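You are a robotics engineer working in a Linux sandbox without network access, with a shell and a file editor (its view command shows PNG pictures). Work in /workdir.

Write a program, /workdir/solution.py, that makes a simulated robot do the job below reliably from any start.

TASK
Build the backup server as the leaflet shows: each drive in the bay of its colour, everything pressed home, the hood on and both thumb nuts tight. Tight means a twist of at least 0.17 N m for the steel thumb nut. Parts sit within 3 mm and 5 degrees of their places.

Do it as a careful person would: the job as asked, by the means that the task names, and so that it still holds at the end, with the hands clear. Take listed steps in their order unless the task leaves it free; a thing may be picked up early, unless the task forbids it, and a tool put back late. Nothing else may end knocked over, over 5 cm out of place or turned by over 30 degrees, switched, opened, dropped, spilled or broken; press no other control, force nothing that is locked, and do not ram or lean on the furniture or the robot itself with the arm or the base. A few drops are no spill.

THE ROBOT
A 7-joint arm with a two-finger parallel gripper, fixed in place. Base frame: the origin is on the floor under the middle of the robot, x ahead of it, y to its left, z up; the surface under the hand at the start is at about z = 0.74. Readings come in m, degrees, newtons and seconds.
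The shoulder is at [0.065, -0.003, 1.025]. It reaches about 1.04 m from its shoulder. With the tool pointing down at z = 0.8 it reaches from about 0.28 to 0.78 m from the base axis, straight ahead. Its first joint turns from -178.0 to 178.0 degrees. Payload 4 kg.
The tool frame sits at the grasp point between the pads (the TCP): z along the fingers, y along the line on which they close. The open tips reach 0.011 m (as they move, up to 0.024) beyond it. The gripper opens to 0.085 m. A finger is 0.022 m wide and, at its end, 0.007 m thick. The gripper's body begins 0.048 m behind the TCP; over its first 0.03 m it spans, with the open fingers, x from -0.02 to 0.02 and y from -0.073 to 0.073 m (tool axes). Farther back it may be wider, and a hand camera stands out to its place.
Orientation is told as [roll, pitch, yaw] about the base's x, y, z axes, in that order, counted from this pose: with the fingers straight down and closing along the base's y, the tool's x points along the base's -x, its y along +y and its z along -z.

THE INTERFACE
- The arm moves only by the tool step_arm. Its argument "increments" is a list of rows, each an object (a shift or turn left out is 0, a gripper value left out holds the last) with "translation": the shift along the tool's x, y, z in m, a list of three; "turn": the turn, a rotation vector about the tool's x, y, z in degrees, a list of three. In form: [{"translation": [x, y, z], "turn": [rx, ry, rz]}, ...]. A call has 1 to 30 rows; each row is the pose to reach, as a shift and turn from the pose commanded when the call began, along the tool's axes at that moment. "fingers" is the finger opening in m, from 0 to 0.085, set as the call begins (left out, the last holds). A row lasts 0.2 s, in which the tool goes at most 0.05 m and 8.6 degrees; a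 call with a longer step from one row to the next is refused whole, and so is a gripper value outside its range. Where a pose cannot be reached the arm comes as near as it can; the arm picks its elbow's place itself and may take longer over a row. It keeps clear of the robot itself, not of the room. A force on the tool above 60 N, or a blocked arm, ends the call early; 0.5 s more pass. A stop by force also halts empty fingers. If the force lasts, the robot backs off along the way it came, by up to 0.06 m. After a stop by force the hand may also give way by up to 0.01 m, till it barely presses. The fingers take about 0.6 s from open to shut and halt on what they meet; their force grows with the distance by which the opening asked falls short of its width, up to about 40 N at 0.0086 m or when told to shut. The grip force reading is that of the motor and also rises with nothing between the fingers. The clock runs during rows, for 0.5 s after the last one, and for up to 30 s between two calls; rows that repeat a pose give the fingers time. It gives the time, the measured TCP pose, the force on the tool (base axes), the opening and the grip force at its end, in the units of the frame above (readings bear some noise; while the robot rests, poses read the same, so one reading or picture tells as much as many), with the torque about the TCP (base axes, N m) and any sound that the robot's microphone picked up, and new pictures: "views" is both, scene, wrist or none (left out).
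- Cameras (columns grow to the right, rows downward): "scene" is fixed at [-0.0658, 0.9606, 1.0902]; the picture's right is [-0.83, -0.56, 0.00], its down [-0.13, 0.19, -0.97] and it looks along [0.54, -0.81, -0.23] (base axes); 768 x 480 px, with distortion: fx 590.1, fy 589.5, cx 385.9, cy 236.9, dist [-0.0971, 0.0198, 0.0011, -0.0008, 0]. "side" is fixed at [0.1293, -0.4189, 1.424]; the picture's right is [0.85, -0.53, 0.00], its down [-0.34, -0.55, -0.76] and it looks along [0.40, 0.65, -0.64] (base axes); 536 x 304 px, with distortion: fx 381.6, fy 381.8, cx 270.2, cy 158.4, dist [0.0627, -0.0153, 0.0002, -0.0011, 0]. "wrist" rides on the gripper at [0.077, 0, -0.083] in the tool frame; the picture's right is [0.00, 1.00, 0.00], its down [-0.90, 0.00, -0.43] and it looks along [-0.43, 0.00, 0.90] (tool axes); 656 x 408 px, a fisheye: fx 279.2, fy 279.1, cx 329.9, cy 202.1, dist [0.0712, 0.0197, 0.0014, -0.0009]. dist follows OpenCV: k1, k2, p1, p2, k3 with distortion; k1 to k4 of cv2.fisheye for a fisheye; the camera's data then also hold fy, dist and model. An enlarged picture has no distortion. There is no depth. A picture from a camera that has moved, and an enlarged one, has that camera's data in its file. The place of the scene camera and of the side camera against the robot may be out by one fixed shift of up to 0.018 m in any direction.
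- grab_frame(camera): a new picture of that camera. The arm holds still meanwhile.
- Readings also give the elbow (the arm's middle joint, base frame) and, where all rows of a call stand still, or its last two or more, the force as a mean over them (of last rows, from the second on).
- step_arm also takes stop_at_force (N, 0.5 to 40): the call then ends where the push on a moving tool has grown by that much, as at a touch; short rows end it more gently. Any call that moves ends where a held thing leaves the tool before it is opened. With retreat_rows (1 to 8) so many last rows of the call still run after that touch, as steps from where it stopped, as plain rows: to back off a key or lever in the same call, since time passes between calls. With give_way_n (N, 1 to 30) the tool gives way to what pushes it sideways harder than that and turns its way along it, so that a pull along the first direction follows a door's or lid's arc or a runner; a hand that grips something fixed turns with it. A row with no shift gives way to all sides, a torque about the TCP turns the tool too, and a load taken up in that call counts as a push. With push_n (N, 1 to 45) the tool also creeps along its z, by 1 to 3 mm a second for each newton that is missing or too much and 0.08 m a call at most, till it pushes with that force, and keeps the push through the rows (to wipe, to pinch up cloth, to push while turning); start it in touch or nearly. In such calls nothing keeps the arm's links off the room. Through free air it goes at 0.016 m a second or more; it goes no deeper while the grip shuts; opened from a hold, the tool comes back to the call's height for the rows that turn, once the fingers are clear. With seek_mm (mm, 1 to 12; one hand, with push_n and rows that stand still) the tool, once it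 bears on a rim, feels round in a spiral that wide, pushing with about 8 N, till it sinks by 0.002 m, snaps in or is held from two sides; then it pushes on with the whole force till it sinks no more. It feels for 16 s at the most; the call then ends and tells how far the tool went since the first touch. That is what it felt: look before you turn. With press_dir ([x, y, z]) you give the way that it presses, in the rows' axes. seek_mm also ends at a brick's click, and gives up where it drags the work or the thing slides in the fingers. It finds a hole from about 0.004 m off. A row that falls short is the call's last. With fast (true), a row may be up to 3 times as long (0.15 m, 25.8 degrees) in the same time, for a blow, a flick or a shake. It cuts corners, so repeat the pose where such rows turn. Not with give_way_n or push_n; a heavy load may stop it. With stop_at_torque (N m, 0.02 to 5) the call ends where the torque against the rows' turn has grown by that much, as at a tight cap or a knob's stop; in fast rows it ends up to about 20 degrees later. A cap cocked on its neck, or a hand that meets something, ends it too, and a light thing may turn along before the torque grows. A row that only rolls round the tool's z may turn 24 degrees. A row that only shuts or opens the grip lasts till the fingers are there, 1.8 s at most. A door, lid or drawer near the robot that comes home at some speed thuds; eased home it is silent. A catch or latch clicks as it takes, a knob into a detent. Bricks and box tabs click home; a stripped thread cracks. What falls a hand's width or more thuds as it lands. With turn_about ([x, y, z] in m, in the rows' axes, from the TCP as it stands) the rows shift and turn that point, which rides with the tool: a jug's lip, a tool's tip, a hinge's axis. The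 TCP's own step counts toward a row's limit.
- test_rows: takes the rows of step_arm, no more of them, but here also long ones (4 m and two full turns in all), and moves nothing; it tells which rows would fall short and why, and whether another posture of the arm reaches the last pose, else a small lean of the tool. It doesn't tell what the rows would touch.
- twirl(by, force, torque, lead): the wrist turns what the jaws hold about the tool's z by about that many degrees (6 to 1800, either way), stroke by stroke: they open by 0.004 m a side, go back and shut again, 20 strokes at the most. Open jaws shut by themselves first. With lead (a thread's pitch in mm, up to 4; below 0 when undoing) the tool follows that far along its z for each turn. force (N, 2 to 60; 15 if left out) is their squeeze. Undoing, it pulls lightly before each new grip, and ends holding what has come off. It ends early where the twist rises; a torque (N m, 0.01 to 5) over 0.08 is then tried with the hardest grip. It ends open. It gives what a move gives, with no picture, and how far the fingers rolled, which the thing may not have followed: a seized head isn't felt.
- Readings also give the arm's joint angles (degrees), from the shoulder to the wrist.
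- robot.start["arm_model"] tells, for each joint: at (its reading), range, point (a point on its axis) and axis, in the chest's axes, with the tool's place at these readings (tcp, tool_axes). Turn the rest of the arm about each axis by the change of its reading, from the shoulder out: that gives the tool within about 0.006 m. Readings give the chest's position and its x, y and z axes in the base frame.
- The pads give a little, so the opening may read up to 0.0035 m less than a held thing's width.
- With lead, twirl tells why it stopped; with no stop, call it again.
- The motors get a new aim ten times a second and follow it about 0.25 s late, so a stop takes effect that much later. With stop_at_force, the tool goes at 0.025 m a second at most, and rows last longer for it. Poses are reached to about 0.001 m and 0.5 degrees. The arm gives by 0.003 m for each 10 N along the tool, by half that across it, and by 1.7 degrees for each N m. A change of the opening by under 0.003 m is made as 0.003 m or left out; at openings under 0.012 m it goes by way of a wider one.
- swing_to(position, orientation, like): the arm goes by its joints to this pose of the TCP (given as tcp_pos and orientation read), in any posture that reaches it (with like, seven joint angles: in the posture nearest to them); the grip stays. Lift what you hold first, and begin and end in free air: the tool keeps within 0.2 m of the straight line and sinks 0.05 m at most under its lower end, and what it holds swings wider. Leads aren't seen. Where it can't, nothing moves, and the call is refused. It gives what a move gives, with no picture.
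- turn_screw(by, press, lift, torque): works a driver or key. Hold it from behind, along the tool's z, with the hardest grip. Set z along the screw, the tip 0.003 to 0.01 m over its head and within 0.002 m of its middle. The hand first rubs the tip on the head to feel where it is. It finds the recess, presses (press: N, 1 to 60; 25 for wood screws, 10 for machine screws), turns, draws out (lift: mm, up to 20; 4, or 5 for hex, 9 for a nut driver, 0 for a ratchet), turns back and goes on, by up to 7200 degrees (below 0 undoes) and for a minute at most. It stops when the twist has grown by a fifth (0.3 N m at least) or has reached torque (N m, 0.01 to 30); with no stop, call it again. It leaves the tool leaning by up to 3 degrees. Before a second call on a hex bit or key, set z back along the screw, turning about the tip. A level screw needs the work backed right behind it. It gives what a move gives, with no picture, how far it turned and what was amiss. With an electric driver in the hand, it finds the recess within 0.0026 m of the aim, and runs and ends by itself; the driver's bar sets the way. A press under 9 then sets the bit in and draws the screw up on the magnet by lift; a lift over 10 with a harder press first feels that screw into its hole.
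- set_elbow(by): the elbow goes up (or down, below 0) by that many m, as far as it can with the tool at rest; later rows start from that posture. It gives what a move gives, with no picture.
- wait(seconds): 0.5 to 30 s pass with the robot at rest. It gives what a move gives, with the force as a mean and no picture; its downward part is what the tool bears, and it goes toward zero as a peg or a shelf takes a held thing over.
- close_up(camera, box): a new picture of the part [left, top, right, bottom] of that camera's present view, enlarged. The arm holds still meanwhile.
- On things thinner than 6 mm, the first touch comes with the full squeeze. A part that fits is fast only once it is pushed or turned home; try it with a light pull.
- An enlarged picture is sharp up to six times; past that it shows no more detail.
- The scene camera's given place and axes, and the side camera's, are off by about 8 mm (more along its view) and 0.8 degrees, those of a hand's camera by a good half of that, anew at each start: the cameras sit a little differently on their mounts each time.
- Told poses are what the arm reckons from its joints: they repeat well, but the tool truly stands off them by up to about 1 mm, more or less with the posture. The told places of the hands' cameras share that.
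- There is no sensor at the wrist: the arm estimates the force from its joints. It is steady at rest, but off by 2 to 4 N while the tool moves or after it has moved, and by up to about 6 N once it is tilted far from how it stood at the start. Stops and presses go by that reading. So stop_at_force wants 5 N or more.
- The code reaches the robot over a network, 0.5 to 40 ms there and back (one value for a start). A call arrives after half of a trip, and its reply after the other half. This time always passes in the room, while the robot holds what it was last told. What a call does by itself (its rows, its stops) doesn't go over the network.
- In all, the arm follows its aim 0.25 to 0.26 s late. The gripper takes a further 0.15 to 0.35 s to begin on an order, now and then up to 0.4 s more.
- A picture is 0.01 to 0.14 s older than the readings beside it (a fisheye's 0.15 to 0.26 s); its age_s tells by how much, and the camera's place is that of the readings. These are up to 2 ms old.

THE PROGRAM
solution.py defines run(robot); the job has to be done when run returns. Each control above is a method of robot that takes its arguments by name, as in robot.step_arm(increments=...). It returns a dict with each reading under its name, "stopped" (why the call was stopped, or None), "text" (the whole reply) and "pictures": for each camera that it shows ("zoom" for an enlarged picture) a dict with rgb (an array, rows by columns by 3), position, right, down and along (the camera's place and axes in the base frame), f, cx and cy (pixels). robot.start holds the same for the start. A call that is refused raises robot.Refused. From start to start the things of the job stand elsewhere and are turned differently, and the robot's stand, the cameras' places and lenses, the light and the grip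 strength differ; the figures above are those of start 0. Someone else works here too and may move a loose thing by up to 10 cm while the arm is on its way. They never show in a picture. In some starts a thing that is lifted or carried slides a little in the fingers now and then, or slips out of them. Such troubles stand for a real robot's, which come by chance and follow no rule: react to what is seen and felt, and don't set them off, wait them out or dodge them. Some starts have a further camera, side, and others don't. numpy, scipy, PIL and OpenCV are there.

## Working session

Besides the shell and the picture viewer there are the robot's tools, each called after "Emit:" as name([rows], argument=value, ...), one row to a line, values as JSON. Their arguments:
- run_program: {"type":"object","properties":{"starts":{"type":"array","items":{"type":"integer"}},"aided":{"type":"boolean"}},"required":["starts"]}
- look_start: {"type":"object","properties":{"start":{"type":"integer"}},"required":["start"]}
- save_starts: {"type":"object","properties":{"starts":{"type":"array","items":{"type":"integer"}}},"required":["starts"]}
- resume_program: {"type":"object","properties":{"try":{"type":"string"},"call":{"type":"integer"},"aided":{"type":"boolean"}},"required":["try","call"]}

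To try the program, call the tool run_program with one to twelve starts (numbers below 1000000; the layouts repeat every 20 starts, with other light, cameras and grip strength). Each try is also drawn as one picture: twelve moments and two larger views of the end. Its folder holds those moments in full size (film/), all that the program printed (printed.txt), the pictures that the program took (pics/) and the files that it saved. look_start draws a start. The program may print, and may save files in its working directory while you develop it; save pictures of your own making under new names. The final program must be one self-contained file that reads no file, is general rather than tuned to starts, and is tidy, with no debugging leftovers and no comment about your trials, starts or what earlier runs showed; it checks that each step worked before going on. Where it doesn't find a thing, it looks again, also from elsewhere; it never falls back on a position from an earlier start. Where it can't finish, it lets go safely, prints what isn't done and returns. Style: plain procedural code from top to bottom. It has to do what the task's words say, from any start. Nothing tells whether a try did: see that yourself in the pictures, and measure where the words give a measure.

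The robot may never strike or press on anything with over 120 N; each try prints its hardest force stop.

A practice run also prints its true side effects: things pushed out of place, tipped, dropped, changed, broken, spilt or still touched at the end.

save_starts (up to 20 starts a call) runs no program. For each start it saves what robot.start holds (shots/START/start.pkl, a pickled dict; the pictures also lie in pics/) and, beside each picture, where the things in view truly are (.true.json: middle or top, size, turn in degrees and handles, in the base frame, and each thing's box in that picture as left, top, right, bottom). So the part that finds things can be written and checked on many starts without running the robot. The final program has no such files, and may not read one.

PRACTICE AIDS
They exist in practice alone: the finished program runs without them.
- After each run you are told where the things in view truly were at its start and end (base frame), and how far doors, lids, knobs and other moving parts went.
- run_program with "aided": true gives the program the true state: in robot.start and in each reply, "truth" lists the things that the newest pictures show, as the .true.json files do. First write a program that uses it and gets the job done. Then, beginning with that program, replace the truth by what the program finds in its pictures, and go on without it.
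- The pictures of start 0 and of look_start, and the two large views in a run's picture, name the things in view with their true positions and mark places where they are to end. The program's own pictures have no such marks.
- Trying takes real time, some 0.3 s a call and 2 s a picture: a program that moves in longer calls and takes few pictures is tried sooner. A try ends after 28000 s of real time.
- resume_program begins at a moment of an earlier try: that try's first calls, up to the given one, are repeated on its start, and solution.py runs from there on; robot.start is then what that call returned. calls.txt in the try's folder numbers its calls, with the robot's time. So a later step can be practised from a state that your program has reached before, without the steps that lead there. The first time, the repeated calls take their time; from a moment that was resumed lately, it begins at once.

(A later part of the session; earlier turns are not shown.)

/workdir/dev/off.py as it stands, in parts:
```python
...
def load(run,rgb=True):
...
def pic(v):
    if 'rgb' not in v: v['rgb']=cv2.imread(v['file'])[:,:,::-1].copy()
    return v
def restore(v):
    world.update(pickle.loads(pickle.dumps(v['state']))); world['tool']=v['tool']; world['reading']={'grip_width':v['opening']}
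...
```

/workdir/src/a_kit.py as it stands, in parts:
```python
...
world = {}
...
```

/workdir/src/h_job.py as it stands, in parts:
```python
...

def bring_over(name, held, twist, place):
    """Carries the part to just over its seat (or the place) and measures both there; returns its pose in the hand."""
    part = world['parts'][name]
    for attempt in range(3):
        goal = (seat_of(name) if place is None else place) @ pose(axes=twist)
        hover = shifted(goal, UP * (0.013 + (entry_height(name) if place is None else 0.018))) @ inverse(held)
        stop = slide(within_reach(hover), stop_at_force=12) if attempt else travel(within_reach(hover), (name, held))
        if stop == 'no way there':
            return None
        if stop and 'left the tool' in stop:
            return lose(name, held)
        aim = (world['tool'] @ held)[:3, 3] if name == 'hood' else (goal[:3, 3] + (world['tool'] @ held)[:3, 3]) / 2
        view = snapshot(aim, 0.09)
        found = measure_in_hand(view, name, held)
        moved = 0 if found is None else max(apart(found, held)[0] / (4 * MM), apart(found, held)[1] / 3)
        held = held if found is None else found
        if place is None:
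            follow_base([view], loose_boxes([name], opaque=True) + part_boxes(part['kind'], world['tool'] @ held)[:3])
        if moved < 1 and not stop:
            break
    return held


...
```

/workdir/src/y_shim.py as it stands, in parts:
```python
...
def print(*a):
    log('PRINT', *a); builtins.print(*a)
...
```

```bash
cd /workdir && grep -E "=== |PLAN|RECOGNISE|SETTLE|MEASURE_IN_HAND|IN_SEAT|INSERT|PICK_UP|LOSE|PRESS_ON_TOP|TIGHTEN|TAKE_STOCK" runs/018_start0/log.txt | cut -c1-170 | sed -n '/INSTALL boot/,$p' | head -40; for s in 21 43 44; do echo; echo "#### $s"; grep -E "MEASURE_IN_HAND|INSERT|FAILED|LOSE|PRESS_ON" runs/018_start$s/log.txt | cut -c1-170 | head -40; done
```

```text
[156 459s] === INSTALL boot stick
[160 466s] CLOSEST_FIT  . boot stick n6000 0.70 ERR [ 0.2 -0.6 -0.4] dyaw -1.7 tilt 1/0 
[160 466s] CLOSEST_FIT  . boot stick n1 0.70 ERR [-0.  -0.5 -0.6] dyaw -1.1 tilt 1/0 
[160 466s] RECOGNISE boot stick 0.80 [ 400.2 -105.6  770.7] y-1.7 t[0. 0.] ERR [ 0.2 -0.6  0.7] dyaw -1.7 tilt 0/0 
[160 466s] PLAN boot stick ('cost 0.1', '[ 400.2 -105.6  800.2] y-91.7 t[0. 0.]', 'w 9 open 23', 'twist 0', 'None') 0s
[164 473s] SETTLE  . 0.64 moved 1.2 mm 0.8 deg 
[168 479s] PICK_UP boot stick ok 
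[171 487s] SETTLE  . 0.53 moved 0.6 mm 0.2 deg 
[171 487s] SETTLE  . 0.66 moved 15.7 mm 5.1 deg 
[171 487s] MEASURE_IN_HAND boot stick was: ERR [0.6 0.7 0.2] dyaw -0.2 tilt 0/1 now: ERR [  1.3   9.2 -10.7] dyaw -0.3 tilt 5/1 
[173 491s] SETTLE  . 0.46 moved 0.9 mm 0.8 deg 
[173 491s] SETTLE  . 0.56 moved 1.8 mm 12.6 deg 
[173 491s] MEASURE_IN_HAND boot stick was: ERR [ 1.1 10.  -9.7] dyaw 0.1 tilt 0/5 now: ERR [ 1.4 16.5 -6.9] dyaw -0.0 tilt 13/5 
[175 495s] SETTLE  . 0.31 moved 0.6 mm 0.8 deg 
[175 495s] SETTLE  . 0.53 moved 8.5 mm 5.6 deg 
[175 495s] MEASURE_IN_HAND boot stick was: ERR [ 1.1 14.6 -9.6] dyaw -0.2 tilt 0/7 now: ERR [  1.   24.2 -14.8] dyaw 0.0 tilt 6/7 
[181 511s] INSERT boot stick latched False [ -2.4  -1.1 -18. ] 
[185 518s] CLOSEST_FIT  . boot stick n1 0.35 ERR [ 1.  12.4 -1.9] dyaw -85.0 tilt 3/90 
[185 518s] IN_SEAT boot stick None ERR [1.4 9.7 1.7] dyaw -85.1 tilt 0/90 
[189 525s] CLOSEST_FIT  . boot stick n6000 0.50 ERR [-0.  12.8 -8. ] dyaw -86.1 tilt 0/90 
[189 525s] CLOSEST_FIT  . boot stick n1 0.55 ERR [  2.1  12.9 -11.7] dyaw -84.4 tilt 8/90 
[189 526s] CLOSEST_FIT  . boot stick n50000 0.92 ERR [ 0.1 -0.3  0.3] dyaw -83.1 tilt 89/90 
[189 526s] RECOGNISE boot stick 0.92 [459.1 129.7 799.3] y1.9 t[-89.4  -1.2] ERR [ 0.1 -0.3  0.3] dyaw -83.1 tilt 89/90 
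[189 527s] PLAN boot stick ('cost 0.1', '[459.5 129.5 817. ] y90.8 t[0.5 1.1]', 'w 9 open 23', 'twist 0', '[374.7 145.1 757.7] y-179.2 t[90.   1.2]') 1s
[191 531s] PICK_UP boot stick FAILED 
[205 575s] TAKE_STOCK boot s:[458 138] heat s:[417 536] fan:[381 218] filter:[399 -34] blue d:[544 -44] green :[544  49] yellow:[543 -91] orange:[ 544 -139] red dr:[544  
[209 598s] CLOSEST_FIT  . boot stick n6000 0.42 ERR [ -0.3  11.5 -10.7] dyaw -76.7 tilt 0/90 
[209 598s] CLOSEST_FIT  . boot stick n1 0.50 ERR [  1.2  11.1 -13.3] dyaw -82.1 tilt 6/90 
[209 600s] CLOSEST_FIT  . boot stick n50000 0.79 ERR [-0.3 -0.8 -0.2] dyaw -83.8 tilt 90/90 
[209 600s] RECOGNISE boot stick 0.79 [458.7 129.2 798.8] y1.2 t[-90.1  -1.5] ERR [-0.3 -0.8 -0.2] dyaw -83.8 tilt 90/90 
[209 601s] PLAN boot stick ('cost 0.1', '[458.8 129.2 816.5] y91.0 t[-0.1  0.3]', 'w 9 open 23', 'twist 0', '[374.7 145.1 757.7] y-179.0 t[90.   1.5]') 1s
[213 610s] SETTLE  . 0.90 moved 0.5 mm 0.1 deg 
[217 615s] PICK_UP boot stick ok 
[222 631s] CLOSEST_FIT  . boot stick n1 0.00 ERR [-24.8 -12.8   2.3] dyaw -0.4 tilt 2/126 
[222 631s] IN_SEAT boot stick None ERR [-24.8 -12.4   5.7] dyaw -0.1 tilt 0/126 
[226 636s] CLOSEST_FIT  . boot stick n6000 0.40 ERR [-0.5 -3.2  4.6] dyaw -2.4 tilt 0/126 
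[226 637s] CLOSEST_FIT  . boot stick n1 0.42 ERR [-2.8 -2.2  1. ] dyaw -0.8 tilt 5/126 
[226 638s] CLOSEST_FIT  . boot stick n50000 0.42 ERR [ -8.8  -0.4 -10. ] dyaw 64.1 tilt 92/126 
[226 638s] RECOGNISE boot stick 0.50 [484.5 148.8 800.7] y-2.4 t[0. 0.] ERR [-0.5 -3.2  5.7] dyaw -2.4 tilt 0/126 
[242 686s] TAKE_STOCK boot s:None heat s:[417 537] fan:[381 218] filter:[398 -34] blue d:[544 -44] green :[544  49] yellow:[544 -92] orange:[ 544 -139] red dr:[544   3] h

#### 21
[34 114s] CLOSEST_FIT  . far memory n6000 0.78 ERR [ 0.  -0.1 -0. ] dyaw -0.2 tilt 1/0 
[45 139s] MEASURE_IN_HAND far memory was: ERR [ 0.1 -0.  -0. ] dyaw -0.1 tilt 0/1 now: ERR [ 0.3  0.1 -0.3] dyaw -0.2 tilt 0/1 
[52 194s] INSERT far memory latched True [-0.6 -0.1 -1.1] 
[56 200s] CLOSEST_FIT  . far memory n1 0.77 ERR [ 0.6 -0.5 -1. ] dyaw -0.2 tilt 1/0 
[60 208s] CLOSEST_FIT  . near memory n6000 0.87 ERR [-0.3  0.2 -0.2] dyaw -0.4 tilt 1/0 
[71 233s] MEASURE_IN_HAND near memory was: ERR [-0.3  0.2 -0.6] dyaw 0.2 tilt 0/0 now: None 
[78 288s] INSERT near memory latched True [-0.2 -0.5 -1.2] 
[82 294s] CLOSEST_FIT  . near memory n1 0.83 ERR [-0.2 -0.1 -1. ] dyaw -0.1 tilt 0/1 
[86 301s] CLOSEST_FIT  . boot stick n6000 0.69 ERR [-0.3  0.1 -0.1] dyaw 0.7 tilt 1/0 
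[86 301s] CLOSEST_FIT  . boot stick n1 0.70 ERR [-0.4  0.1 -0.1] dyaw 0.6 tilt 1/0 
[97 323s] MEASURE_IN_HAND boot stick was: ERR [ 0.1  0.3 -0.7] dyaw -0.1 tilt 0/0 now: ERR [ -0.1  -2.4 -19. ] dyaw -0.1 tilt 5/0 
[99 327s] MEASURE_IN_HAND boot stick was: ERR [ -0.4  -1.7 -18.6] dyaw 0.3 tilt 0/5 now: ERR [ -0.1  -2.3 -18.3] dyaw 0.3 tilt 1/5 
[105 343s] INSERT boot stick latched False [-1.   0.5 -6.6] 
[109 349s] CLOSEST_FIT  . boot stick n1 0.00 ERR [-24.8  71.3  43.7] dyaw 54.9 tilt 1/90 
[113 355s] CLOSEST_FIT  . boot stick n6000 0.00 ERR [29.8 59.6 47.9] dyaw -38.2 tilt 0/90 
[113 355s] CLOSEST_FIT  . boot stick n1 0.00 ERR [28.9 60.1 48.2] dyaw -33.6 tilt 3/90 
[113 356s] CLOSEST_FIT  . boot stick n50000 0.00 ERR [-24.2  52.1  24.4] dyaw 37.5 tilt 90/90 
[131 415s] CLOSEST_FIT  . boot stick n6000 0.22 ERR [-12.7  10.1  11.9] dyaw -89.1 tilt 1/90 
[131 415s] CLOSEST_FIT  . boot stick n1 0.23 ERR [-9.5  8.5  4.1] dyaw -89.9 tilt 6/90 
[131 417s] CLOSEST_FIT  . boot stick n50000 0.76 ERR [-0.   0.   0.7] dyaw 0.8 tilt 91/90 
[142 446s] MEASURE_IN_HAND boot stick was: ERR [-0.4  0.4  0.7] dyaw -1.0 tilt 90/89 now: ERR [ 0.  -0.  -0.3] dyaw -1.1 tilt 89/89 
[150 458s] CLOSEST_FIT  . boot stick n6000 0.23 ERR [ 3.9  1.  10.5] dyaw 88.8 tilt 0/90 
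[150 459s] CLOSEST_FIT  . boot stick n1 0.28 ERR [1.1 2.7 7.1] dyaw 89.8 tilt 10/90 
[150 460s] CLOSEST_FIT  . boot stick n50000 0.72 ERR [0.2 0.3 1.3] dyaw 2.2 tilt 91/90 
[162 496s] MEASURE_IN_HAND boot stick was: ERR [-1.5  0.4  1.8] dyaw 1.6 tilt 0/1 now: ERR [-1.   0.4  0.4] dyaw 1.6 tilt 1/1 
[170 510s] CLOSEST_FIT  . boot stick n6000 0.75 ERR [-0.5  0.8 -0.6] dyaw 0.3 tilt 1/0 
[181 533s] MEASURE_IN_HAND boot stick was: ERR [0.2 0.8 1. ] dyaw -0.2 tilt 0/0 now: ERR [-0.1 14.  -2.8] dyaw -0.1 tilt 4/0 
[183 537s] MEASURE_IN_HAND boot stick was: ERR [-0.2 14.1 -1.8] dyaw 0.4 tilt 0/4 now: ERR [-0.2 15.4 -0.7] dyaw 0.5 tilt 2/4 
[189 554s] INSERT boot stick latched False [-2.1 -0.9 -1.1] 
[193 560s] CLOSEST_FIT  . boot stick n1 0.00 ERR [ 2.7 15.8 -0.7] dyaw -0.3 tilt 4/0 
[197 565s] CLOSEST_FIT  . boot stick n6000 0.56 ERR [-0.6  0.7 -0.1] dyaw 3.7 tilt 0/0 
[197 565s] CLOSEST_FIT  . boot stick n1 0.56 ERR [-0.6  0.7 -0.3] dyaw 1.4 tilt 0/0 
[197 567s] CLOSEST_FIT  . boot stick n50000 0.57 ERR [-0.3  0.7  0.5] dyaw 1.5 tilt 1/0 
[208 588s] MEASURE_IN_HAND boot stick was: ERR [-0.4  0.3 -0.9] dyaw -0.2 tilt 0/1 now: ERR [ -0.1   6.4 -14.2] dyaw -0.4 tilt 3/1 
[210 591s] MEASURE_IN_HAND boot stick was: ERR [  0.5   6.1 -14.2] dyaw -0.6 tilt 0/2 now: ERR [  0.6   5.8 -14.1] dyaw -0.8 tilt 0/2 
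[216 609s] INSERT boot stick latched False [-1.6 -0.4 -1.9] 
[220 616s] CLOSEST_FIT  . boot stick n1 0.00 ERR [ 15.9 -20.   12. ] dyaw -89.6 tilt 3/78 
[224 620s] CLOSEST_FIT  . boot stick n6000 0.36 ERR [-2.6 -7.  12.3] dyaw -1.0 tilt 0/78 
[224 621s] CLOSEST_FIT  . boot stick n1 0.37 ERR [-2.6 -6.7 11.8] dyaw -0.1 tilt 1/78 
[224 622s] CLOSEST_FIT  . boot stick n50000 0.84 ERR [-0.2 -0.  -2.3] dyaw -0.2 tilt 78/78 

#### 43
[34 119s] CLOSEST_FIT  . far memory n6000 0.68 ERR [ 1.  -0.5 -1.4] dyaw -0.2 tilt 0/0 
[34 119s] CLOSEST_FIT  . far memory n1 0.78 ERR [-0.1 -0.5 -1. ] dyaw 0.4 tilt 4/0 
[45 145s] MEASURE_IN_HAND far memory was: ERR [-0.2  3.5 -1.2] dyaw -0.2 tilt 0/1 now: ERR [ 0.3  7.4 -2.2] dyaw 0.1 tilt 1/1 
[47 148s] MEASURE_IN_HAND far memory was: ERR [ 0.5  7.2 -2.1] dyaw 0.0 tilt 1/1 now: ERR [  0.9   9.5 -13.5] dyaw 0.2 tilt 6/1 
[49 151s] MEASURE_IN_HAND far memory was: ERR [  0.8  11.  -12.5] dyaw 0.9 tilt 0/5 now: ERR [  1.1  10.3 -12.6] dyaw 0.8 tilt 0/5 
[55 171s] INSERT far memory latched False [  0.4   3.9 -10.3] 
[59 176s] CLOSEST_FIT  . far memory n1 0.43 ERR [-1.2  9.   1.9] dyaw 1.2 tilt 4/8 
[63 182s] CLOSEST_FIT  . far memory n6000 0.52 ERR [ 1.9  0.4 -4.8] dyaw 3.3 tilt 1/8 
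[63 182s] CLOSEST_FIT  . far memory n1 0.79 ERR [-0.4 -0.2 -1.5] dyaw 0.0 tilt 8/8 
[74 202s] MEASURE_IN_HAND far memory was: ERR [-0.3 -0.1 -1.4] dyaw 0.0 tilt 0/1 now: ERR [-0.   3.  -1.7] dyaw 0.0 tilt 1/1 
[80 220s] INSERT far memory latched False [-0.3  1.3  1.6] 
[84 225s] CLOSEST_FIT  . far memory n1 0.50 ERR [-0.3  0.4  1.5] dyaw 1.9 tilt 1/7 
[85 227s] PRESS_ON_TOP far memory 
[89 233s] CLOSEST_FIT  . far memory n1 0.48 ERR [-1.3  1.4  2.6] dyaw 1.6 tilt 1/7 
[93 239s] CLOSEST_FIT  . far memory n6000 0.50 ERR [ 0.9 -0.5 -3.1] dyaw 1.6 tilt 2/7 
[93 239s] CLOSEST_FIT  . far memory n1 0.69 ERR [-0.1 -1.1 -1.7] dyaw -0.6 tilt 8/7 
[93 241s] CLOSEST_FIT  . far memory n50000 0.57 ERR [-5.4  1.2 13. ] dyaw 0.4 tilt 173/7 
[104 262s] MEASURE_IN_HAND far memory was: ERR [ 0.  -1.5 -2.1] dyaw -0.2 tilt 0/0 now: ERR [ 0.3  1.2 -2.6] dyaw 0.0 tilt 1/0 
[110 282s] INSERT far memory latched True [-0.1  1.3 -3. ] 
[114 287s] CLOSEST_FIT  . far memory n1 0.79 ERR [ 0.3 -1.  -1.3] dyaw -0.0 tilt 1/1 
[118 294s] CLOSEST_FIT  . near memory n6000 0.81 ERR [ 0.6 -0.2  0.2] dyaw -0.2 tilt 0/0 
[129 320s] MEASURE_IN_HAND near memory was: ERR [-0.2  0.3 -0.5] dyaw 0.1 tilt 0/0 now: None 
[136 355s] INSERT near memory latched True [-1.   0.4 -0.9] 
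[140 360s] CLOSEST_FIT  . near memory n1 0.67 ERR [ 0.2 -1.2 -1.5] dyaw 0.1 tilt 1/2 
[144 367s] CLOSEST_FIT  . boot stick n6000 0.66 ERR [ 0.1 -0.5 -0.8] dyaw -2.5 tilt 1/0 
[144 367s] CLOSEST_FIT  . boot stick n1 0.68 ERR [ 0.3 -0.6 -1.7] dyaw -4.4 tilt 1/0 
[155 386s] MEASURE_IN_HAND boot stick was: ERR [-0.5 -0.4 -0.9] dyaw -0.1 tilt 0/0 now: ERR [-0.7  7.9 -9. ] dyaw -0.3 tilt 7/0 
[157 390s] MEASURE_IN_HAND boot stick was: ERR [-0.7  9.1 -8.1] dyaw -0.2 tilt 0/7 now: ERR [ -0.2  14.8 -10.1] dyaw -0.2 tilt 7/7 
[159 392s] MEASURE_IN_HAND boot stick was: ERR [  0.4  14.1 -11.6] dyaw -0.2 tilt 0/1 now: ERR [  0.2  21.3 -15.1] dyaw -0.4 tilt 4/1 
[165 409s] INSERT boot stick latched False [ -3.2  -1.  -15.3] 
[169 417s] CLOSEST_FIT  . boot stick n1 0.00 ERR [ 3.  22.1 -3. ] dyaw 0.2 tilt 3/0 
[173 423s] CLOSEST_FIT  . boot stick n6000 0.55 ERR [-0.3  0.2 -0.5] dyaw -1.0 tilt 0/0 
[173 423s] CLOSEST_FIT  . boot stick n1 0.55 ERR [-0.3  0.2 -0.5] dyaw -1.1 tilt 0/0 
[173 424s] CLOSEST_FIT  . boot stick n50000 0.55 ERR [-0.2  0.1 -0.4] dyaw -1.7 tilt 0/0 
[184 444s] MEASURE_IN_HAND boot stick was: ERR [ 0.   0.5 -0.5] dyaw 0.1 tilt 0/0 now: ERR [-0.4 11.6 -6.4] dyaw 0.1 tilt 2/0 
[186 448s] MEASURE_IN_HAND boot stick was: ERR [-0.9 12.2 -6. ] dyaw 0.0 tilt 0/2 now: ERR [-1.2 19.1 -1.6] dyaw -0.1 tilt 11/2 
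[188 451s] MEASURE_IN_HAND boot stick was: ERR [-0.7 17.6 -5.4] dyaw -0.2 tilt 0/9 now: None 
[194 467s] INSERT boot stick latched False [-3.4 -0.6 -4.3] 
[198 476s] CLOSEST_FIT  . boot stick n1 0.00 ERR [ 1.4 57.9 40.3] dyaw -87.2 tilt 2/90 
[202 481s] CLOSEST_FIT  . boot stick n6000 0.00 ERR [ 1.9 59.1 39.3] dyaw -87.1 tilt 1/90 

#### 44
[34 113s] CLOSEST_FIT  . far memory n6000 0.82 ERR [ 1.4 -0.  -0.7] dyaw -0.2 tilt 1/0 
[45 138s] MEASURE_IN_HAND far memory was: ERR [ 1.   0.3 -1.7] dyaw -0.1 tilt 0/0 now: ERR [ 1.6  4.  -2.2] dyaw 0.4 tilt 2/0 
[52 189s] INSERT far memory latched True [ 0.1  3.9 -1.4] 
[56 194s] CLOSEST_FIT  . far memory n1 0.80 ERR [ 0.8  0.3 -0.9] dyaw 0.3 tilt 2/2 
[60 200s] CLOSEST_FIT  . near memory n6000 0.81 ERR [ 1.4  0.3 -1. ] dyaw -0.3 tilt 0/0 
[71 225s] MEASURE_IN_HAND near memory was: ERR [ 0.2  0.5 -2. ] dyaw -0.3 tilt 0/0 now: None 
[78 278s] INSERT near memory latched True [-0.4  0.3 -1.2] 
[82 284s] CLOSEST_FIT  . near memory n1 0.75 ERR [ 1.1 -0.6 -1.7] dyaw -0.7 tilt 1/1 
[86 291s] CLOSEST_FIT  . boot stick n6000 0.55 ERR [ 1.8 -1.1 -2.8] dyaw -0.5 tilt 1/0 
[86 291s] CLOSEST_FIT  . boot stick n1 0.55 ERR [ 0.4 -2.4 -2.4] dyaw 0.1 tilt 5/0 
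[86 292s] CLOSEST_FIT  . boot stick n50000 0.57 ERR [ 1.9 -1.7 -1.4] dyaw -1.1 tilt 3/0 
[97 312s] MEASURE_IN_HAND boot stick was: ERR [ 1.  -0.2 -1.5] dyaw 0.5 tilt 0/0 now: ERR [ 1.  -0.4 -0.5] dyaw 0.5 tilt 1/0 
[104 359s] INSERT boot stick latched True [-0.5 -0.1  0.7] 
[108 364s] CLOSEST_FIT  . boot stick n1 0.69 ERR [ 1.5 -1.  -1.6] dyaw -1.9 tilt 1/2 
[112 370s] CLOSEST_FIT  . heat sink n6000 0.88 ERR [ 1.5 -0.3 -0.3] dyaw -0.3 tilt 1/0 
[116 379s] PICK_UP heat sink FAILED 
[120 386s] CLOSEST_FIT  . heat sink n6000 0.89 ERR [ 1.7 -0.  -1. ] dyaw -0.1 tilt 1/0 
[124 395s] PICK_UP heat sink FAILED 
[128 402s] CLOSEST_FIT  . heat sink n6000 0.90 ERR [ 1.6 -0.1 -0.9] dyaw -0.2 tilt 0/0 
[132 410s] PICK_UP heat sink FAILED 
[136 417s] CLOSEST_FIT  . heat sink n6000 0.91 ERR [ 1.8 -0.2 -1.5] dyaw -0.2 tilt 1/0 
[140 426s] PICK_UP heat sink FAILED 
[144 433s] CLOSEST_FIT  . heat sink n6000 0.92 ERR [ 1.6 -0.2 -1.4] dyaw -0.2 tilt 0/0 
[148 442s] PICK_UP heat sink FAILED 
[152 450s] CLOSEST_FIT  . heat sink n6000 0.72 ERR [ 0.2 -0.1  1.8] dyaw -0.2 tilt 1/0 
[152 450s] CLOSEST_FIT  . heat sink n1 0.63 ERR [ 1.  -0.   3.2] dyaw -0.2 tilt 2/0 
[156 459s] PICK_UP heat sink FAILED 
[160 467s] CLOSEST_FIT  . heat sink n6000 0.69 ERR [ 1.2 -0.4 -0.8] dyaw -0.6 tilt 1/0 
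[160 467s] CLOSEST_FIT  . heat sink n1 0.68 ERR [ 1.4 -0.4 -0.8] dyaw -0.6 tilt 0/0 
[164 476s] PICK_UP heat sink FAILED 
[168 484s] CLOSEST_FIT  . heat sink n6000 0.88 ERR [ 1.7 -0.1 -0.9] dyaw -0.2 tilt 1/0 
[172 493s] PICK_UP heat sink FAILED 
[172 493s] === FAILED heat sink
```

```bash
cd /workdir && cat dev/mont.py && cat > dev/v1.py <<'EOF'
from off import *
ims=[]
for run in sys.argv[1:]:
    V=load(run,rgb=False)
    seen=set()
    for k,v in enumerate(V):
        if v['tag'][0]=='bring_over':
            pic(v); restore(v)
            # name of the held part
            name=[n for n,p in world['parts'].items() if not p['home']][0]
            if name in seen: continue
            seen.add(name)
            im=np.clip(v['rgb'][:,:,::-1]*1.4,0,255).astype(np.uint8)
            im=cv2.resize(im,(480,480))
            cv2.putText(im,'%s %d %s'%(run[-7:],k,name),(5,20),0,.6,(0,255,255),1)
            ims.append(im)
while len(ims)%4: ims.append(np.zeros_like(ims[0]))
cv2.imwrite('/workdir/v/a.png',np.vstack([np.hstack(ims[i:i+4]) for i in range(0,len(ims),4)]))
print(len(ims))
EOF
cd dev && python v1.py ../runs/018_start43
```

```text
import sys,cv2,numpy as np
def mont(out,files,cols=2,w=None):
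    ims=[cv2.imread(f) if isinstance(f,str) else f for f in files]
    if w: ims=[cv2.resize(i,(w,int(i.shape[0]*w/i.shape[1])),interpolation=cv2.INTER_AREA if w<i.shape[1] else cv2.INTER_CUBIC) for i in ims]
    H=max(i.shape[0] for i in ims);W=max(i.shape[1] for i in ims)
    rows=(len(ims)+cols-1)//cols
    M=np.zeros((rows*H,cols*W,3),np.uint8)
    for k,i in enumerate(ims):
        M[k//cols*H:k//cols*H+i.shape[0],k%cols*W:k%cols*W+i.shape[1]]=i
    cv2.imwrite(out,M)
if __name__=='__main__':
    mont(sys.argv[1],sys.argv[4:],int(sys.argv[2]),int(sys.argv[3]) or None)
12
```

View /workdir/v/a.png

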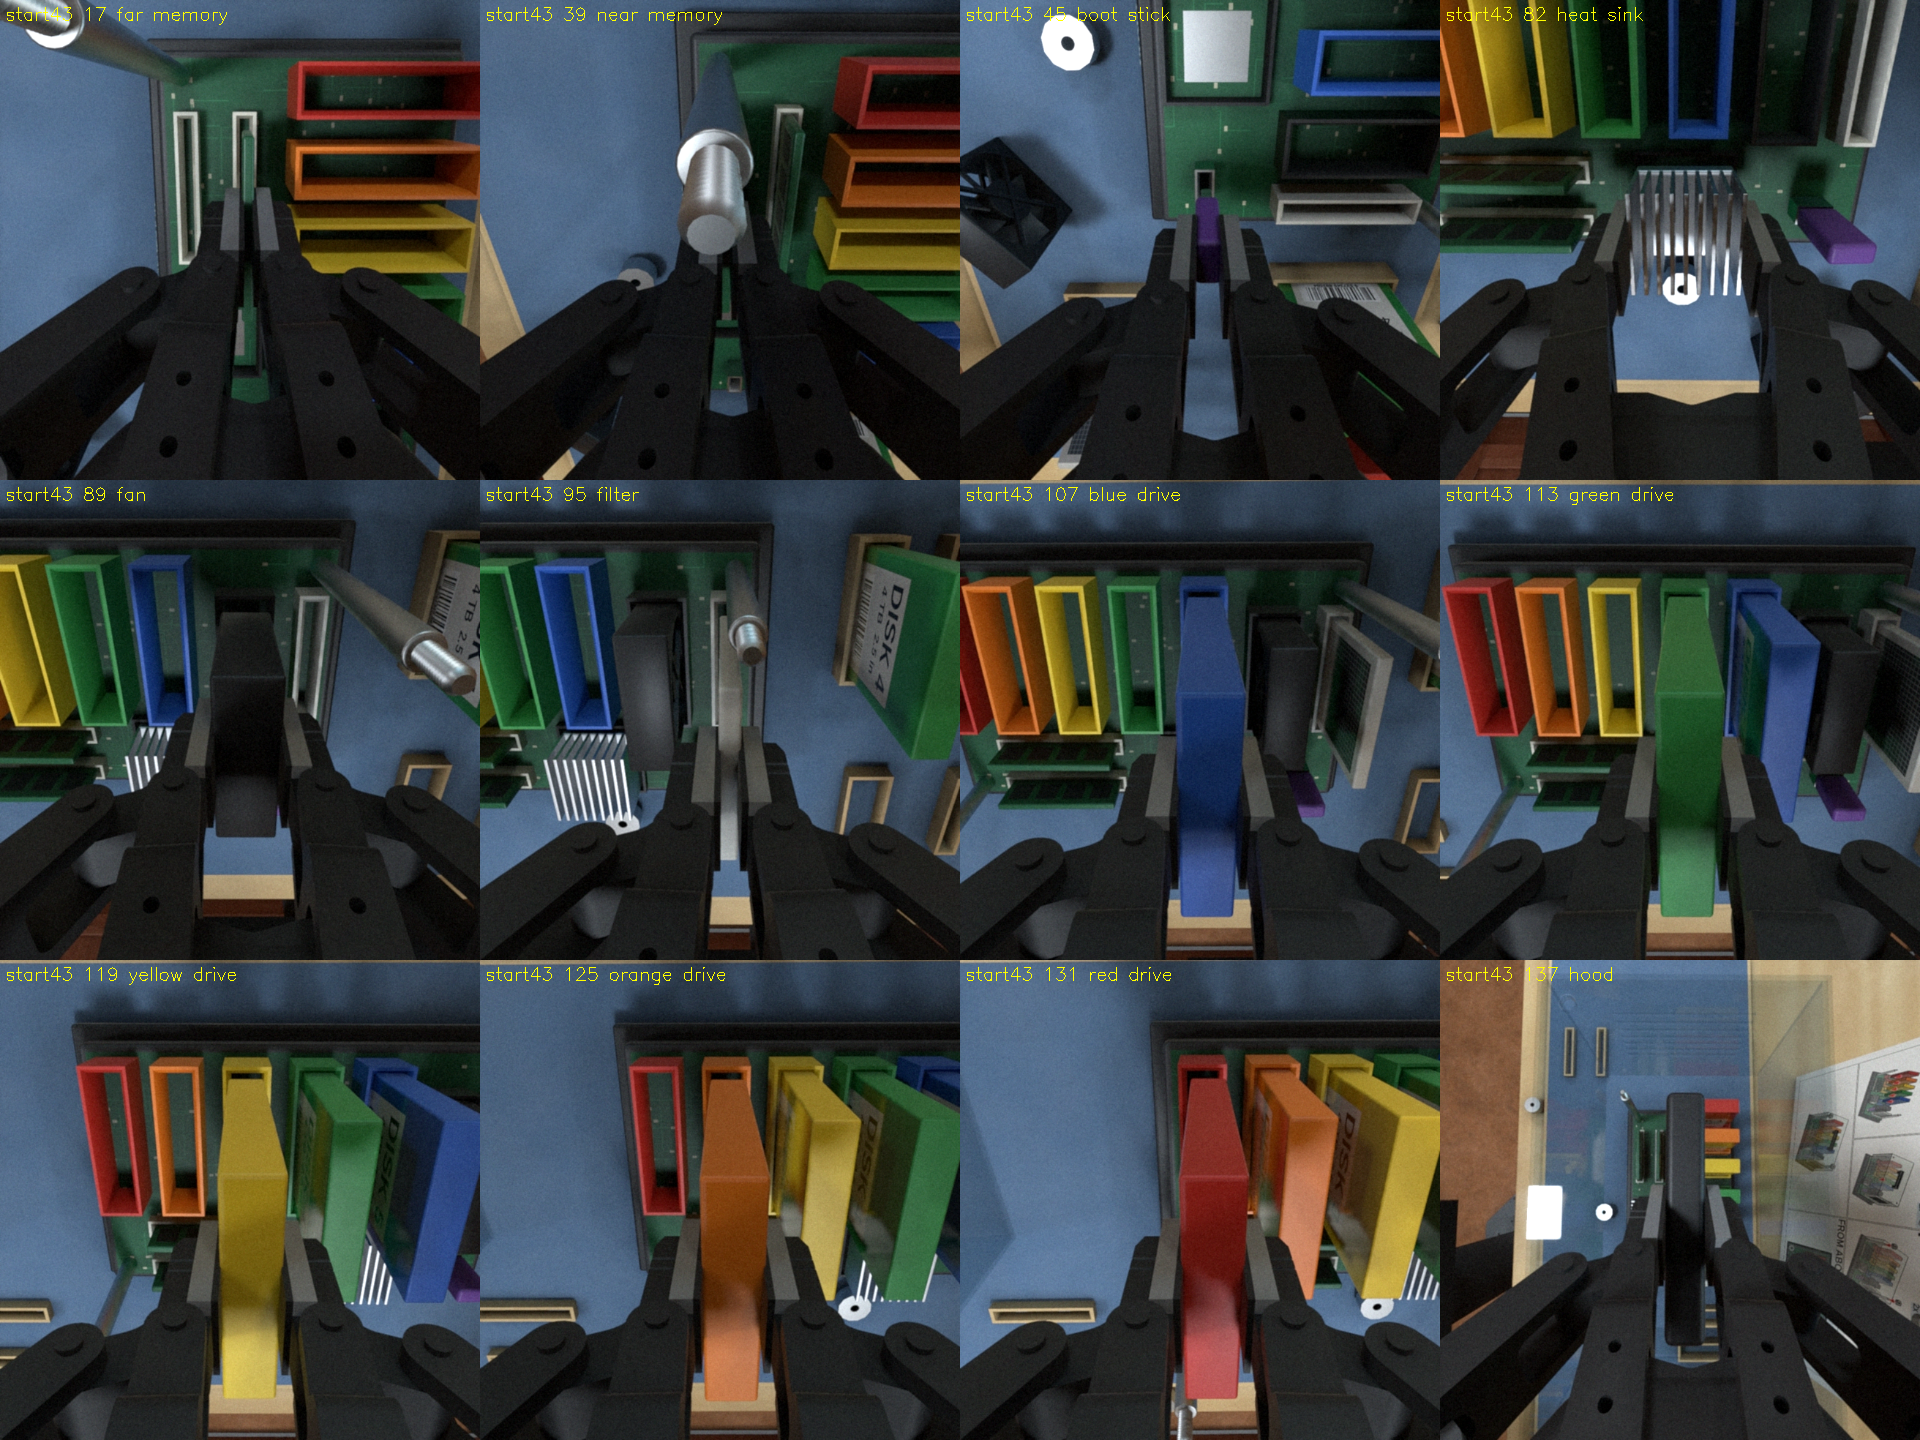

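```bash
cd /workdir && sed -n '/INSTALL heat/,$p' runs/018_start43/log.txt | grep -E "MEASURE_IN_HAND|INSERT|FAILED|LOSE|PRESS_ON|IN_SEAT|PLAN hood|RECOGNISE hood" | cut -c1-150 | head -50; tail -1 runs/018_start43/log.txt; grep -n -A12 "INSTALL heat" runs/018_start44/log.txt | cut -c1-200 | head -0; sed -n '/INSTALL heat/,$p' runs/018_start44/log.txt | sed -n 8,16p | cut -c1-220
```

```text
[270 648s] CLOSEST_FIT  . heat sink n6000 0.89 ERR [ 1.2 -0.9 -0.2] dyaw -0.1 tilt 1/0 
[281 672s] MEASURE_IN_HAND heat sink was: ERR [-0.  -0.7 -0.6] dyaw 0.2 tilt 0/0 now: ERR [ 3.8 -0.6  0.5] dyaw 0.1 tilt 16/0 
[283 674s] MEASURE_IN_HAND heat sink was: ERR [ 3.  -0.2  1.3] dyaw -0.3 tilt 0/16 now: ERR [ 4.1 -0.2  0.5] dyaw -0.1 tilt 0/16 
[290 725s] INSERT heat sink latched True [ 4.7  0.6 -0.6] 
[294 730s] CLOSEST_FIT  . heat sink n1 0.85 ERR [ 0.3 -0.7 -0.7] dyaw -0.0 tilt 1/0 
[294 730s] IN_SEAT heat sink 1.1 ERR [ 0.2 -0.4 -1.6] dyaw -0.2 tilt 0/0 
[298 738s] CLOSEST_FIT  . fan n6000 0.70 ERR [-0.2 -0.9 -0.7] dyaw 0.2 tilt 0/0 
[298 738s] CLOSEST_FIT  . fan n1 0.71 ERR [ 0.3 -0.5 -0.9] dyaw 0.1 tilt 1/0 
[309 758s] MEASURE_IN_HAND fan was: ERR [-0.6 -0.1 -1.7] dyaw -0.2 tilt 0/0 now: ERR [-0.8 -0.5 -2.6] dyaw -0.4 tilt 0/0 
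[316 804s] INSERT fan latched False [-0.6 -0.1 -1.9] 
[320 810s] CLOSEST_FIT  . fan n1 0.79 ERR [ 0.1 -1.  -1.1] dyaw 0.1 tilt 1/1 
[320 810s] IN_SEAT fan -0.5 ERR [ 0.5 -0.9 -0.6] dyaw -0.1 tilt 0/1 
[324 816s] CLOSEST_FIT  . filter n6000 0.96 ERR [-0.  -0.4 -0.5] dyaw -0.3 tilt 0/0 
[335 838s] MEASURE_IN_HAND filter was: ERR [ 1.1 -0.1 -1.5] dyaw -0.3 tilt 0/0 now: ERR [6.9 1.  7.1] dyaw 0.1 tilt 2/0 
[337 840s] MEASURE_IN_HAND filter was: ERR [6.8 1.  7.1] dyaw 0.8 tilt 0/3 now: ERR [ 9.5  1.6 20. ] dyaw 1.2 tilt 11/3 
[339 843s] MEASURE_IN_HAND filter was: ERR [12.7  1.4 18.1] dyaw 0.7 tilt 1/13 now: ERR [16.3  0.6 16.9] dyaw 0.5 tilt 2/13 
[345 893s] INSERT filter latched False [13.   2.  27.7] 
[349 898s] CLOSEST_FIT  . filter n6000 0.44 ERR [20.9 -0.6 -5.4] dyaw 0.3 tilt 1/17 
[349 898s] CLOSEST_FIT  . filter n1 0.58 ERR [14.  -0.9 -4.2] dyaw -0.1 tilt 8/17 
[349 899s] CLOSEST_FIT  . filter n50000 0.82 ERR [ 0.3 -0.6  0.7] dyaw -0.5 tilt 17/17 
[360 920s] MEASURE_IN_HAND filter was: ERR [ 1.3 -0.2  1.3] dyaw -0.1 tilt 0/0 now: ERR [ 0.2 -0.2  0.8] dyaw -0.0 tilt 1/0 
[367 968s] INSERT filter latched False [ 0.4 -0.3  1.1] 
[371 974s] CLOSEST_FIT  . filter n1 0.92 ERR [ 0.8 -0.3 -1.5] dyaw 0.1 tilt 0/0 
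[371 974s] IN_SEAT filter -0.5 ERR [ 0.4 -0.1 -1.1] dyaw 0.6 tilt 0/0 
[375 979s] CLOSEST_FIT  . blue drive n6000 0.89 ERR [ 0.1 -0.6 -1.9] dyaw -0.2 tilt 0/0 
[386 1000s] MEASURE_IN_HAND blue drive was: ERR [ 0.4 -0.1 -2. ] dyaw 0.3 tilt 0/0 now: ERR [ 0.3 -0.1 -2. ] dyaw 0.2 tilt 1/0 
[392 1016s] INSERT blue drive latched True [-0.6  0.1 -1.3] 
[396 1022s] CLOSEST_FIT  . blue drive n1 0.88 ERR [ 0.7 -0.1 -1.7] dyaw -0.5 tilt 1/0 
[396 1022s] IN_SEAT blue drive -0.8 ERR [ 1.   0.  -0.6] dyaw -0.4 tilt 0/0 
[400 1028s] CLOSEST_FIT  . green drive n6000 0.95 ERR [ 0.2 -0.6 -1.5] dyaw -0.2 tilt 0/0 
[411 1048s] MEASURE_IN_HAND green drive was: ERR [-0.1  0.1 -1.7] dyaw -0.2 tilt 0/1 now: ERR [-0.4 -0.1 -2.4] dyaw -0.3 tilt 1/1 
[417 1063s] INSERT green drive latched True [ 0.1 -0.1 -1.7] 
[421 1069s] CLOSEST_FIT  . green drive n1 0.83 ERR [-1.  0. -1.] dyaw -0.2 tilt 1/0 
[421 1069s] IN_SEAT green drive -0.5 ERR [ 0.1  0.2 -0.6] dyaw -0.4 tilt 0/0 
[425 1077s] CLOSEST_FIT  . yellow drive n6000 0.99 ERR [-0.1 -0.6 -1.5] dyaw -0.2 tilt 0/0 
[436 1097s] MEASURE_IN_HAND yellow drive was: ERR [ 0.4 -0.  -1.2] dyaw -0.3 tilt 0/1 now: ERR [ 1.6  0.5 -1.4] dyaw -0.5 tilt 2/1 
[442 1112s] INSERT yellow drive latched True [ 0.1  0.4 -1.7] 
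[446 1119s] CLOSEST_FIT  . yellow drive n1 0.93 ERR [-0.2  0.1 -1.3] dyaw 0.4 tilt 0/0 
[446 1119s] IN_SEAT yellow drive -0.4 ERR [ 0.1  0.2 -0.6] dyaw 0.6 tilt 0/0 
[450 1126s] CLOSEST_FIT  . orange drive n6000 0.93 ERR [-0.2 -0.4 -1.7] dyaw -0.4 tilt 0/0 
[461 1146s] MEASURE_IN_HAND orange drive was: ERR [ 0.4 -0.1 -1.1] dyaw 0.4 tilt 0/0 now: ERR [ 0.3  0.  -1.3] dyaw 0.3 tilt 0/0 
[467 1161s] INSERT orange drive latched True [-0.   0.1 -1.3] 
[471 1168s] CLOSEST_FIT  . orange drive n1 0.88 ERR [-0.4 -0.2 -1.5] dyaw -0.6 tilt 0/0 
[471 1168s] IN_SEAT orange drive -1.0 ERR [ 0.3 -0.  -0.6] dyaw -0.4 tilt 0/0 
[475 1174s] CLOSEST_FIT  . red drive n6000 0.88 ERR [ 0.2 -0.2 -1.3] dyaw -0.4 tilt 0/0 
[486 1194s] MEASURE_IN_HAND red drive was: ERR [ 0.8 -0.3 -1.9] dyaw 0.4 tilt 1/1 now: ERR [ 0.4 -0.3 -2.4] dyaw 0.4 tilt 0/1 
[492 1210s] INSERT red drive latched True [ 0.9 -0.4 -1.9] 
[496 1217s] CLOSEST_FIT  . red drive n1 0.87 ERR [ 0.5  0.1 -0.2] dyaw -0.2 tilt 0/0 
[496 1217s] IN_SEAT red drive 0.2 ERR [ 0.5  0.2 -0.6] dyaw -0.3 tilt 0/0 
[500 1223s] CLOSEST_FIT  . hood n6000 0.63 ERR [ 1.1  0.2 -1.3] dyaw -0.5 tilt 1/0 
[638 1560s] END
[112 370s] PLAN heat sink ('cost 0.2', '[455.7 603.1 782.2] y168.7 t[-1.4 -6.9]', 'w 40 open 54', 'twist 0', 'None') 0s
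[113 372s]    step_ increme=2 fingers=0.054 t282 [490.4 546.8 960.8] [-9.3, 13.6, -90.8] F [-0.9, -0.5, 0.4] w54.2 J [43, 59, -8, 28, -9, 90, 44]  
[114 374s]    step_ increme=19 t286 [440.4 576.2 952.9] [0.0, 6.8, 168.7] F [-0.1, -0.1, 0.8] w54.2 J [62, 60, 14, 26, -6, 92, -67]  
[115 378s]    step_ increme=5 stop_at=12.0 t292 [455.6 603.7 821.8] [0.0, 6.8, 168.7] F [-0.7, 0.1, 1.0] w54.2 J [62, 70, 14, 26, -7, 81, -68]  
[116 379s]    PIC 34 ['pick_up', 'w', 'install']
[116 379s] SETTLE  . 0.57 moved 6.1 mm 0.1 deg 
[116 379s] PICK_UP heat sink FAILED 
[117 383s]    step_ increme=25 fingers=0.054 t298 [407.2 533.9 971.5] [18.9, -3.0, -71.2] F [-0.2, 0.2, 1.1] w54.2 J [64, 40, 0, 66, 17, 64, 39]  
[118 383s]    PIC 35 ['look', 'look_round', 'inspect']
```

```bash
cd /workdir && sed -n '/INSTALL far mem/,$p' runs/018_start43/log.txt | sed -n 8,34p | cut -c1-250; sed -n '/INSTALL far mem/,$p' runs/018_start21/log.txt | sed -n 22,36p | cut -c1-300
```

```text
[34 119s] RECOGNISE far memory 0.78 [434.9 449.5 762. ] y-179.6 t[1.1 3.6] ERR [-0.1 -0.5 -1. ] dyaw 0.4 tilt 4/0 
[34 119s] PLAN far memory ('cost 0.5', '[436.5 444.2 786.6] y-90.0 t[16.1  3.6]', 'w 4 open 18', 'twist 0', 'None') 0s
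[35 121s]    step_ increme=2 fingers=0.018 t86 [481.  400.1 961. ] [-17.8, 4.0, -119.2] F [2.5, 1.4, -0.1] w18.1 J [35, 44, 1, 60, -19, 82, 31]  
[36 123s]    step_ increme=8 t88 [436.7 444.  946.8] [-3.8, 16.2, -90.4] F [4.9, 0.3, -0.1] w18.1 J [39, 36, -6, 77, -13, 59, 53]  
[37 126s]    step_ increme=4 stop_at=12.0 t94 [436.5 444.5 827.3] [-3.9, 16.1, -90.9] F [4.9, 1.8, -1.7] w18.1 J [38, 45, -6, 86, -15, 43, 58]  
[38 127s]    PIC 16 ['pick_up', 'w', 'install']
[38 127s] SETTLE  . 0.90 moved 3.3 mm 0.6 deg 
[39 128s]    step_ increme=2 t95 [436.7 447.4 815.5] [-3.4, 15.9, -90.8] F [2.7, 1.0, -0.9] w18.1 J [39, 46, -6, 86, -15, 41, 57]  
[40 129s]    step_ increme=3 stop_at=9.0 t97 [436.7 447.8 786. ] [-3.9, 16.1, -91.4] F [2.6, 1.2, -0.7] w18.1 J [38, 49, -7, 87, -15, 38, 58]  
[41 131s]    step_ increme=2 fingers=0.0 t98 [436.8 447.8 786. ] [-3.9, 16.1, -91.3] F [2.7, 1.4, -0.8] w4.1 J [38, 49, -7, 87, -15, 38, 58]  
[42 133s]    step_ increme=4 stop_at=20.0 t100 [436.5 448.2 816.8] [-3.9, 16.1, -91.4] F [2.3, -0.4, -0.5] w4.1 J [38, 46, -7, 86, -14, 41, 57]  
[42 133s] PICK_UP far memory ok 
[43 137s]    step_ increme=10 t103 [529.3 276.8 961.5] [0.2, 15.0, -90.1] F [1.7, 0.6, -0.9] w4.1 J [21, 31, -3, 82, -14, 61, 73]  
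[44 144s]    step_ increme=5 stop_at=12.0 t109 [529.7 276.8 837.9] [0.3, 15.2, -90.1] F [1.1, 0.0, 0.5] w4.1 J [19, 41, -6, 91, -15, 43, 77]  
[45 145s]    PIC 17 ['bring_over', 'install', 'install']
[45 145s] SETTLE  . 0.69 moved 4.0 mm 0.4 deg 
[45 145s] SETTLE  . 0.55 moved 5.6 mm 2.9 deg 
[45 145s] MEASURE_IN_HAND far memory was: ERR [-0.2  3.5 -1.2] dyaw -0.2 tilt 0/1 now: ERR [ 0.3  7.4 -2.2] dyaw 0.1 tilt 1/1 
[45 145s] FOLLOW_BASE [560.  229.9 747.4] y-0.2 t[-0.  0.] ERR [ 0.  -0.1 -0.6] dyaw -0.2 tilt 0/0 
[46 147s]    step_ increme=2 stop_at=12.0 t110 [528.4 273.8 838. ] [-0.9, 14.8, -90.5] F [2.7, 0.4, 0.0] w4.1 J [19, 41, -6, 90, -15, 45, 77]  
[47 148s]    PIC 18 ['bring_over', 'install', 'install']
[47 148s] SETTLE  . 0.70 moved 2.6 mm 0.2 deg 
[47 148s] SETTLE  . 0.84 moved 11.7 mm 6.0 deg 
[47 148s] MEASURE_IN_HAND far memory was: ERR [ 0.5  7.2 -2.1] dyaw 0.0 tilt 1/1 now: ERR [  0.9   9.5 -13.5] dyaw 0.2 tilt 6/1 
[47 148s] FOLLOW_BASE [559.6 230.  747.3] y-0.2 t[ 0. -0.] ERR [-0.5 -0.  -0.7] dyaw -0.2 tilt 0/0 
[48 150s]    step_ increme=2 stop_at=12.0 t111 [527.8 267.4 849.6] [-0.2, 21.0, -90.6] F [3.3, 0.6, -2.0] w4.1 J [12, 39, -9, 94, -21, 42, 85]  
[49 151s]    PIC 19 ['bring_over', 'install', 'install']
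[45 139s] SETTLE  . 0.86 moved 0.4 mm 0.2 deg 
[45 139s] SETTLE  . 0.86 moved 1.9 mm 7.1 deg 
[45 139s] MEASURE_IN_HAND far memory was: ERR [ 0.1 -0.  -0. ] dyaw -0.1 tilt 0/1 now: ERR [ 0.3  0.1 -0.3] dyaw -0.2 tilt 0/1 
[45 139s] FOLLOW_BASE [609.9 130.3 747.1] y-0.1 t[0.  0.1] ERR [ 0.1  0.2 -0.9] dyaw -0.1 tilt 0/0 
[46 142s]    step_ increme=2 stop_at=12.0 t113 [578.9 181.9 831.5] [0.5, 0.2, -90.1] F [-0.2, -2.1, 0.1] w3.8 J [19, 44, -1, 82, 1, 53, 70]  
[47 144s]    step_ increme=5 stop_at=7.0 t114 [578.8 181.6 825.2] [0.1, 0.1, -90.0] F [-1.4, -1.1, 3.4] w3.8 J [19, 45, 0, 82, 0, 53, 71] stopped in row 4: the force on the tool changed by as much as was aske 
[48 182s]    step_ increme=10 push_n=8.0 seek_mm=4.0 t131 [578.3 181.6 823.4] [0.4, 0.0, -88.5] F [2.4, -2.4, 7.2] w3.8 J [19, 45, -1, 82, 1, 52, 72]  ['the tool went since the first touch: [-0.0005, 0.0001, -0.001]']
[49 188s]    step_ increme=10 push_n=40.0 give_wa=2.0 t134 [578.6 181.7 816.9] [0.6, 0.1, -89.3] F [-0.8, -1.2, 39.6] w3.8 J [19, 46, -1, 83, 1, 51, 71]  ['heard: snap']
[50 191s]    step_ increme=6 push_n=2.0 give_wa=2.0 t136 [578.3 181.6 816.9] [-0.1, 0.1, -89.1] F [3.3, 0.2, 2.2] w3.8 J [18, 46, -1, 82, 1, 52, 71]  
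[51 193s]    step_ increme=2 fingers=0.01 t137 [576.3 181.2 814.5] [-0.4, -0.1, -89.1] F [-0.3, -2.3, -1.0] w9.9 J [18, 46, -1, 82, 1, 52, 71]  
[52 194s]    step_ increme=4 stop_at=12.0 t139 [576.6 181.3 855.2] [-0.4, -0.1, -89.1] F [1.0, -0.1, -1.1] w9.9 J [18, 43, -2, 80, 1, 58, 71]  
[52 194s] INSERT far memory latched True [-0.6 -0.1 -1.1] 
[53 196s]    step_ increme=11 fingers=0.01 t142 [511.3 125.2 982.1] [20.1, 12.4, -84.7] F [-0.1, -1.1, 1.2] w9.9 J [1, 13, -9, 110, -14, 37, 93]  
[54 197s]    PIC 18 ['look', 'look_round', 'in_seat']
[55 198s]    step_ increme=11 fingers=0.085 t145 [623.4 133.1 991.2] [-17.5, 4.2, -119.5] F [-0.8, -1.0, 0.6] w84.8 J [7, 50, 2, 42, -15, 100, 55]  
```

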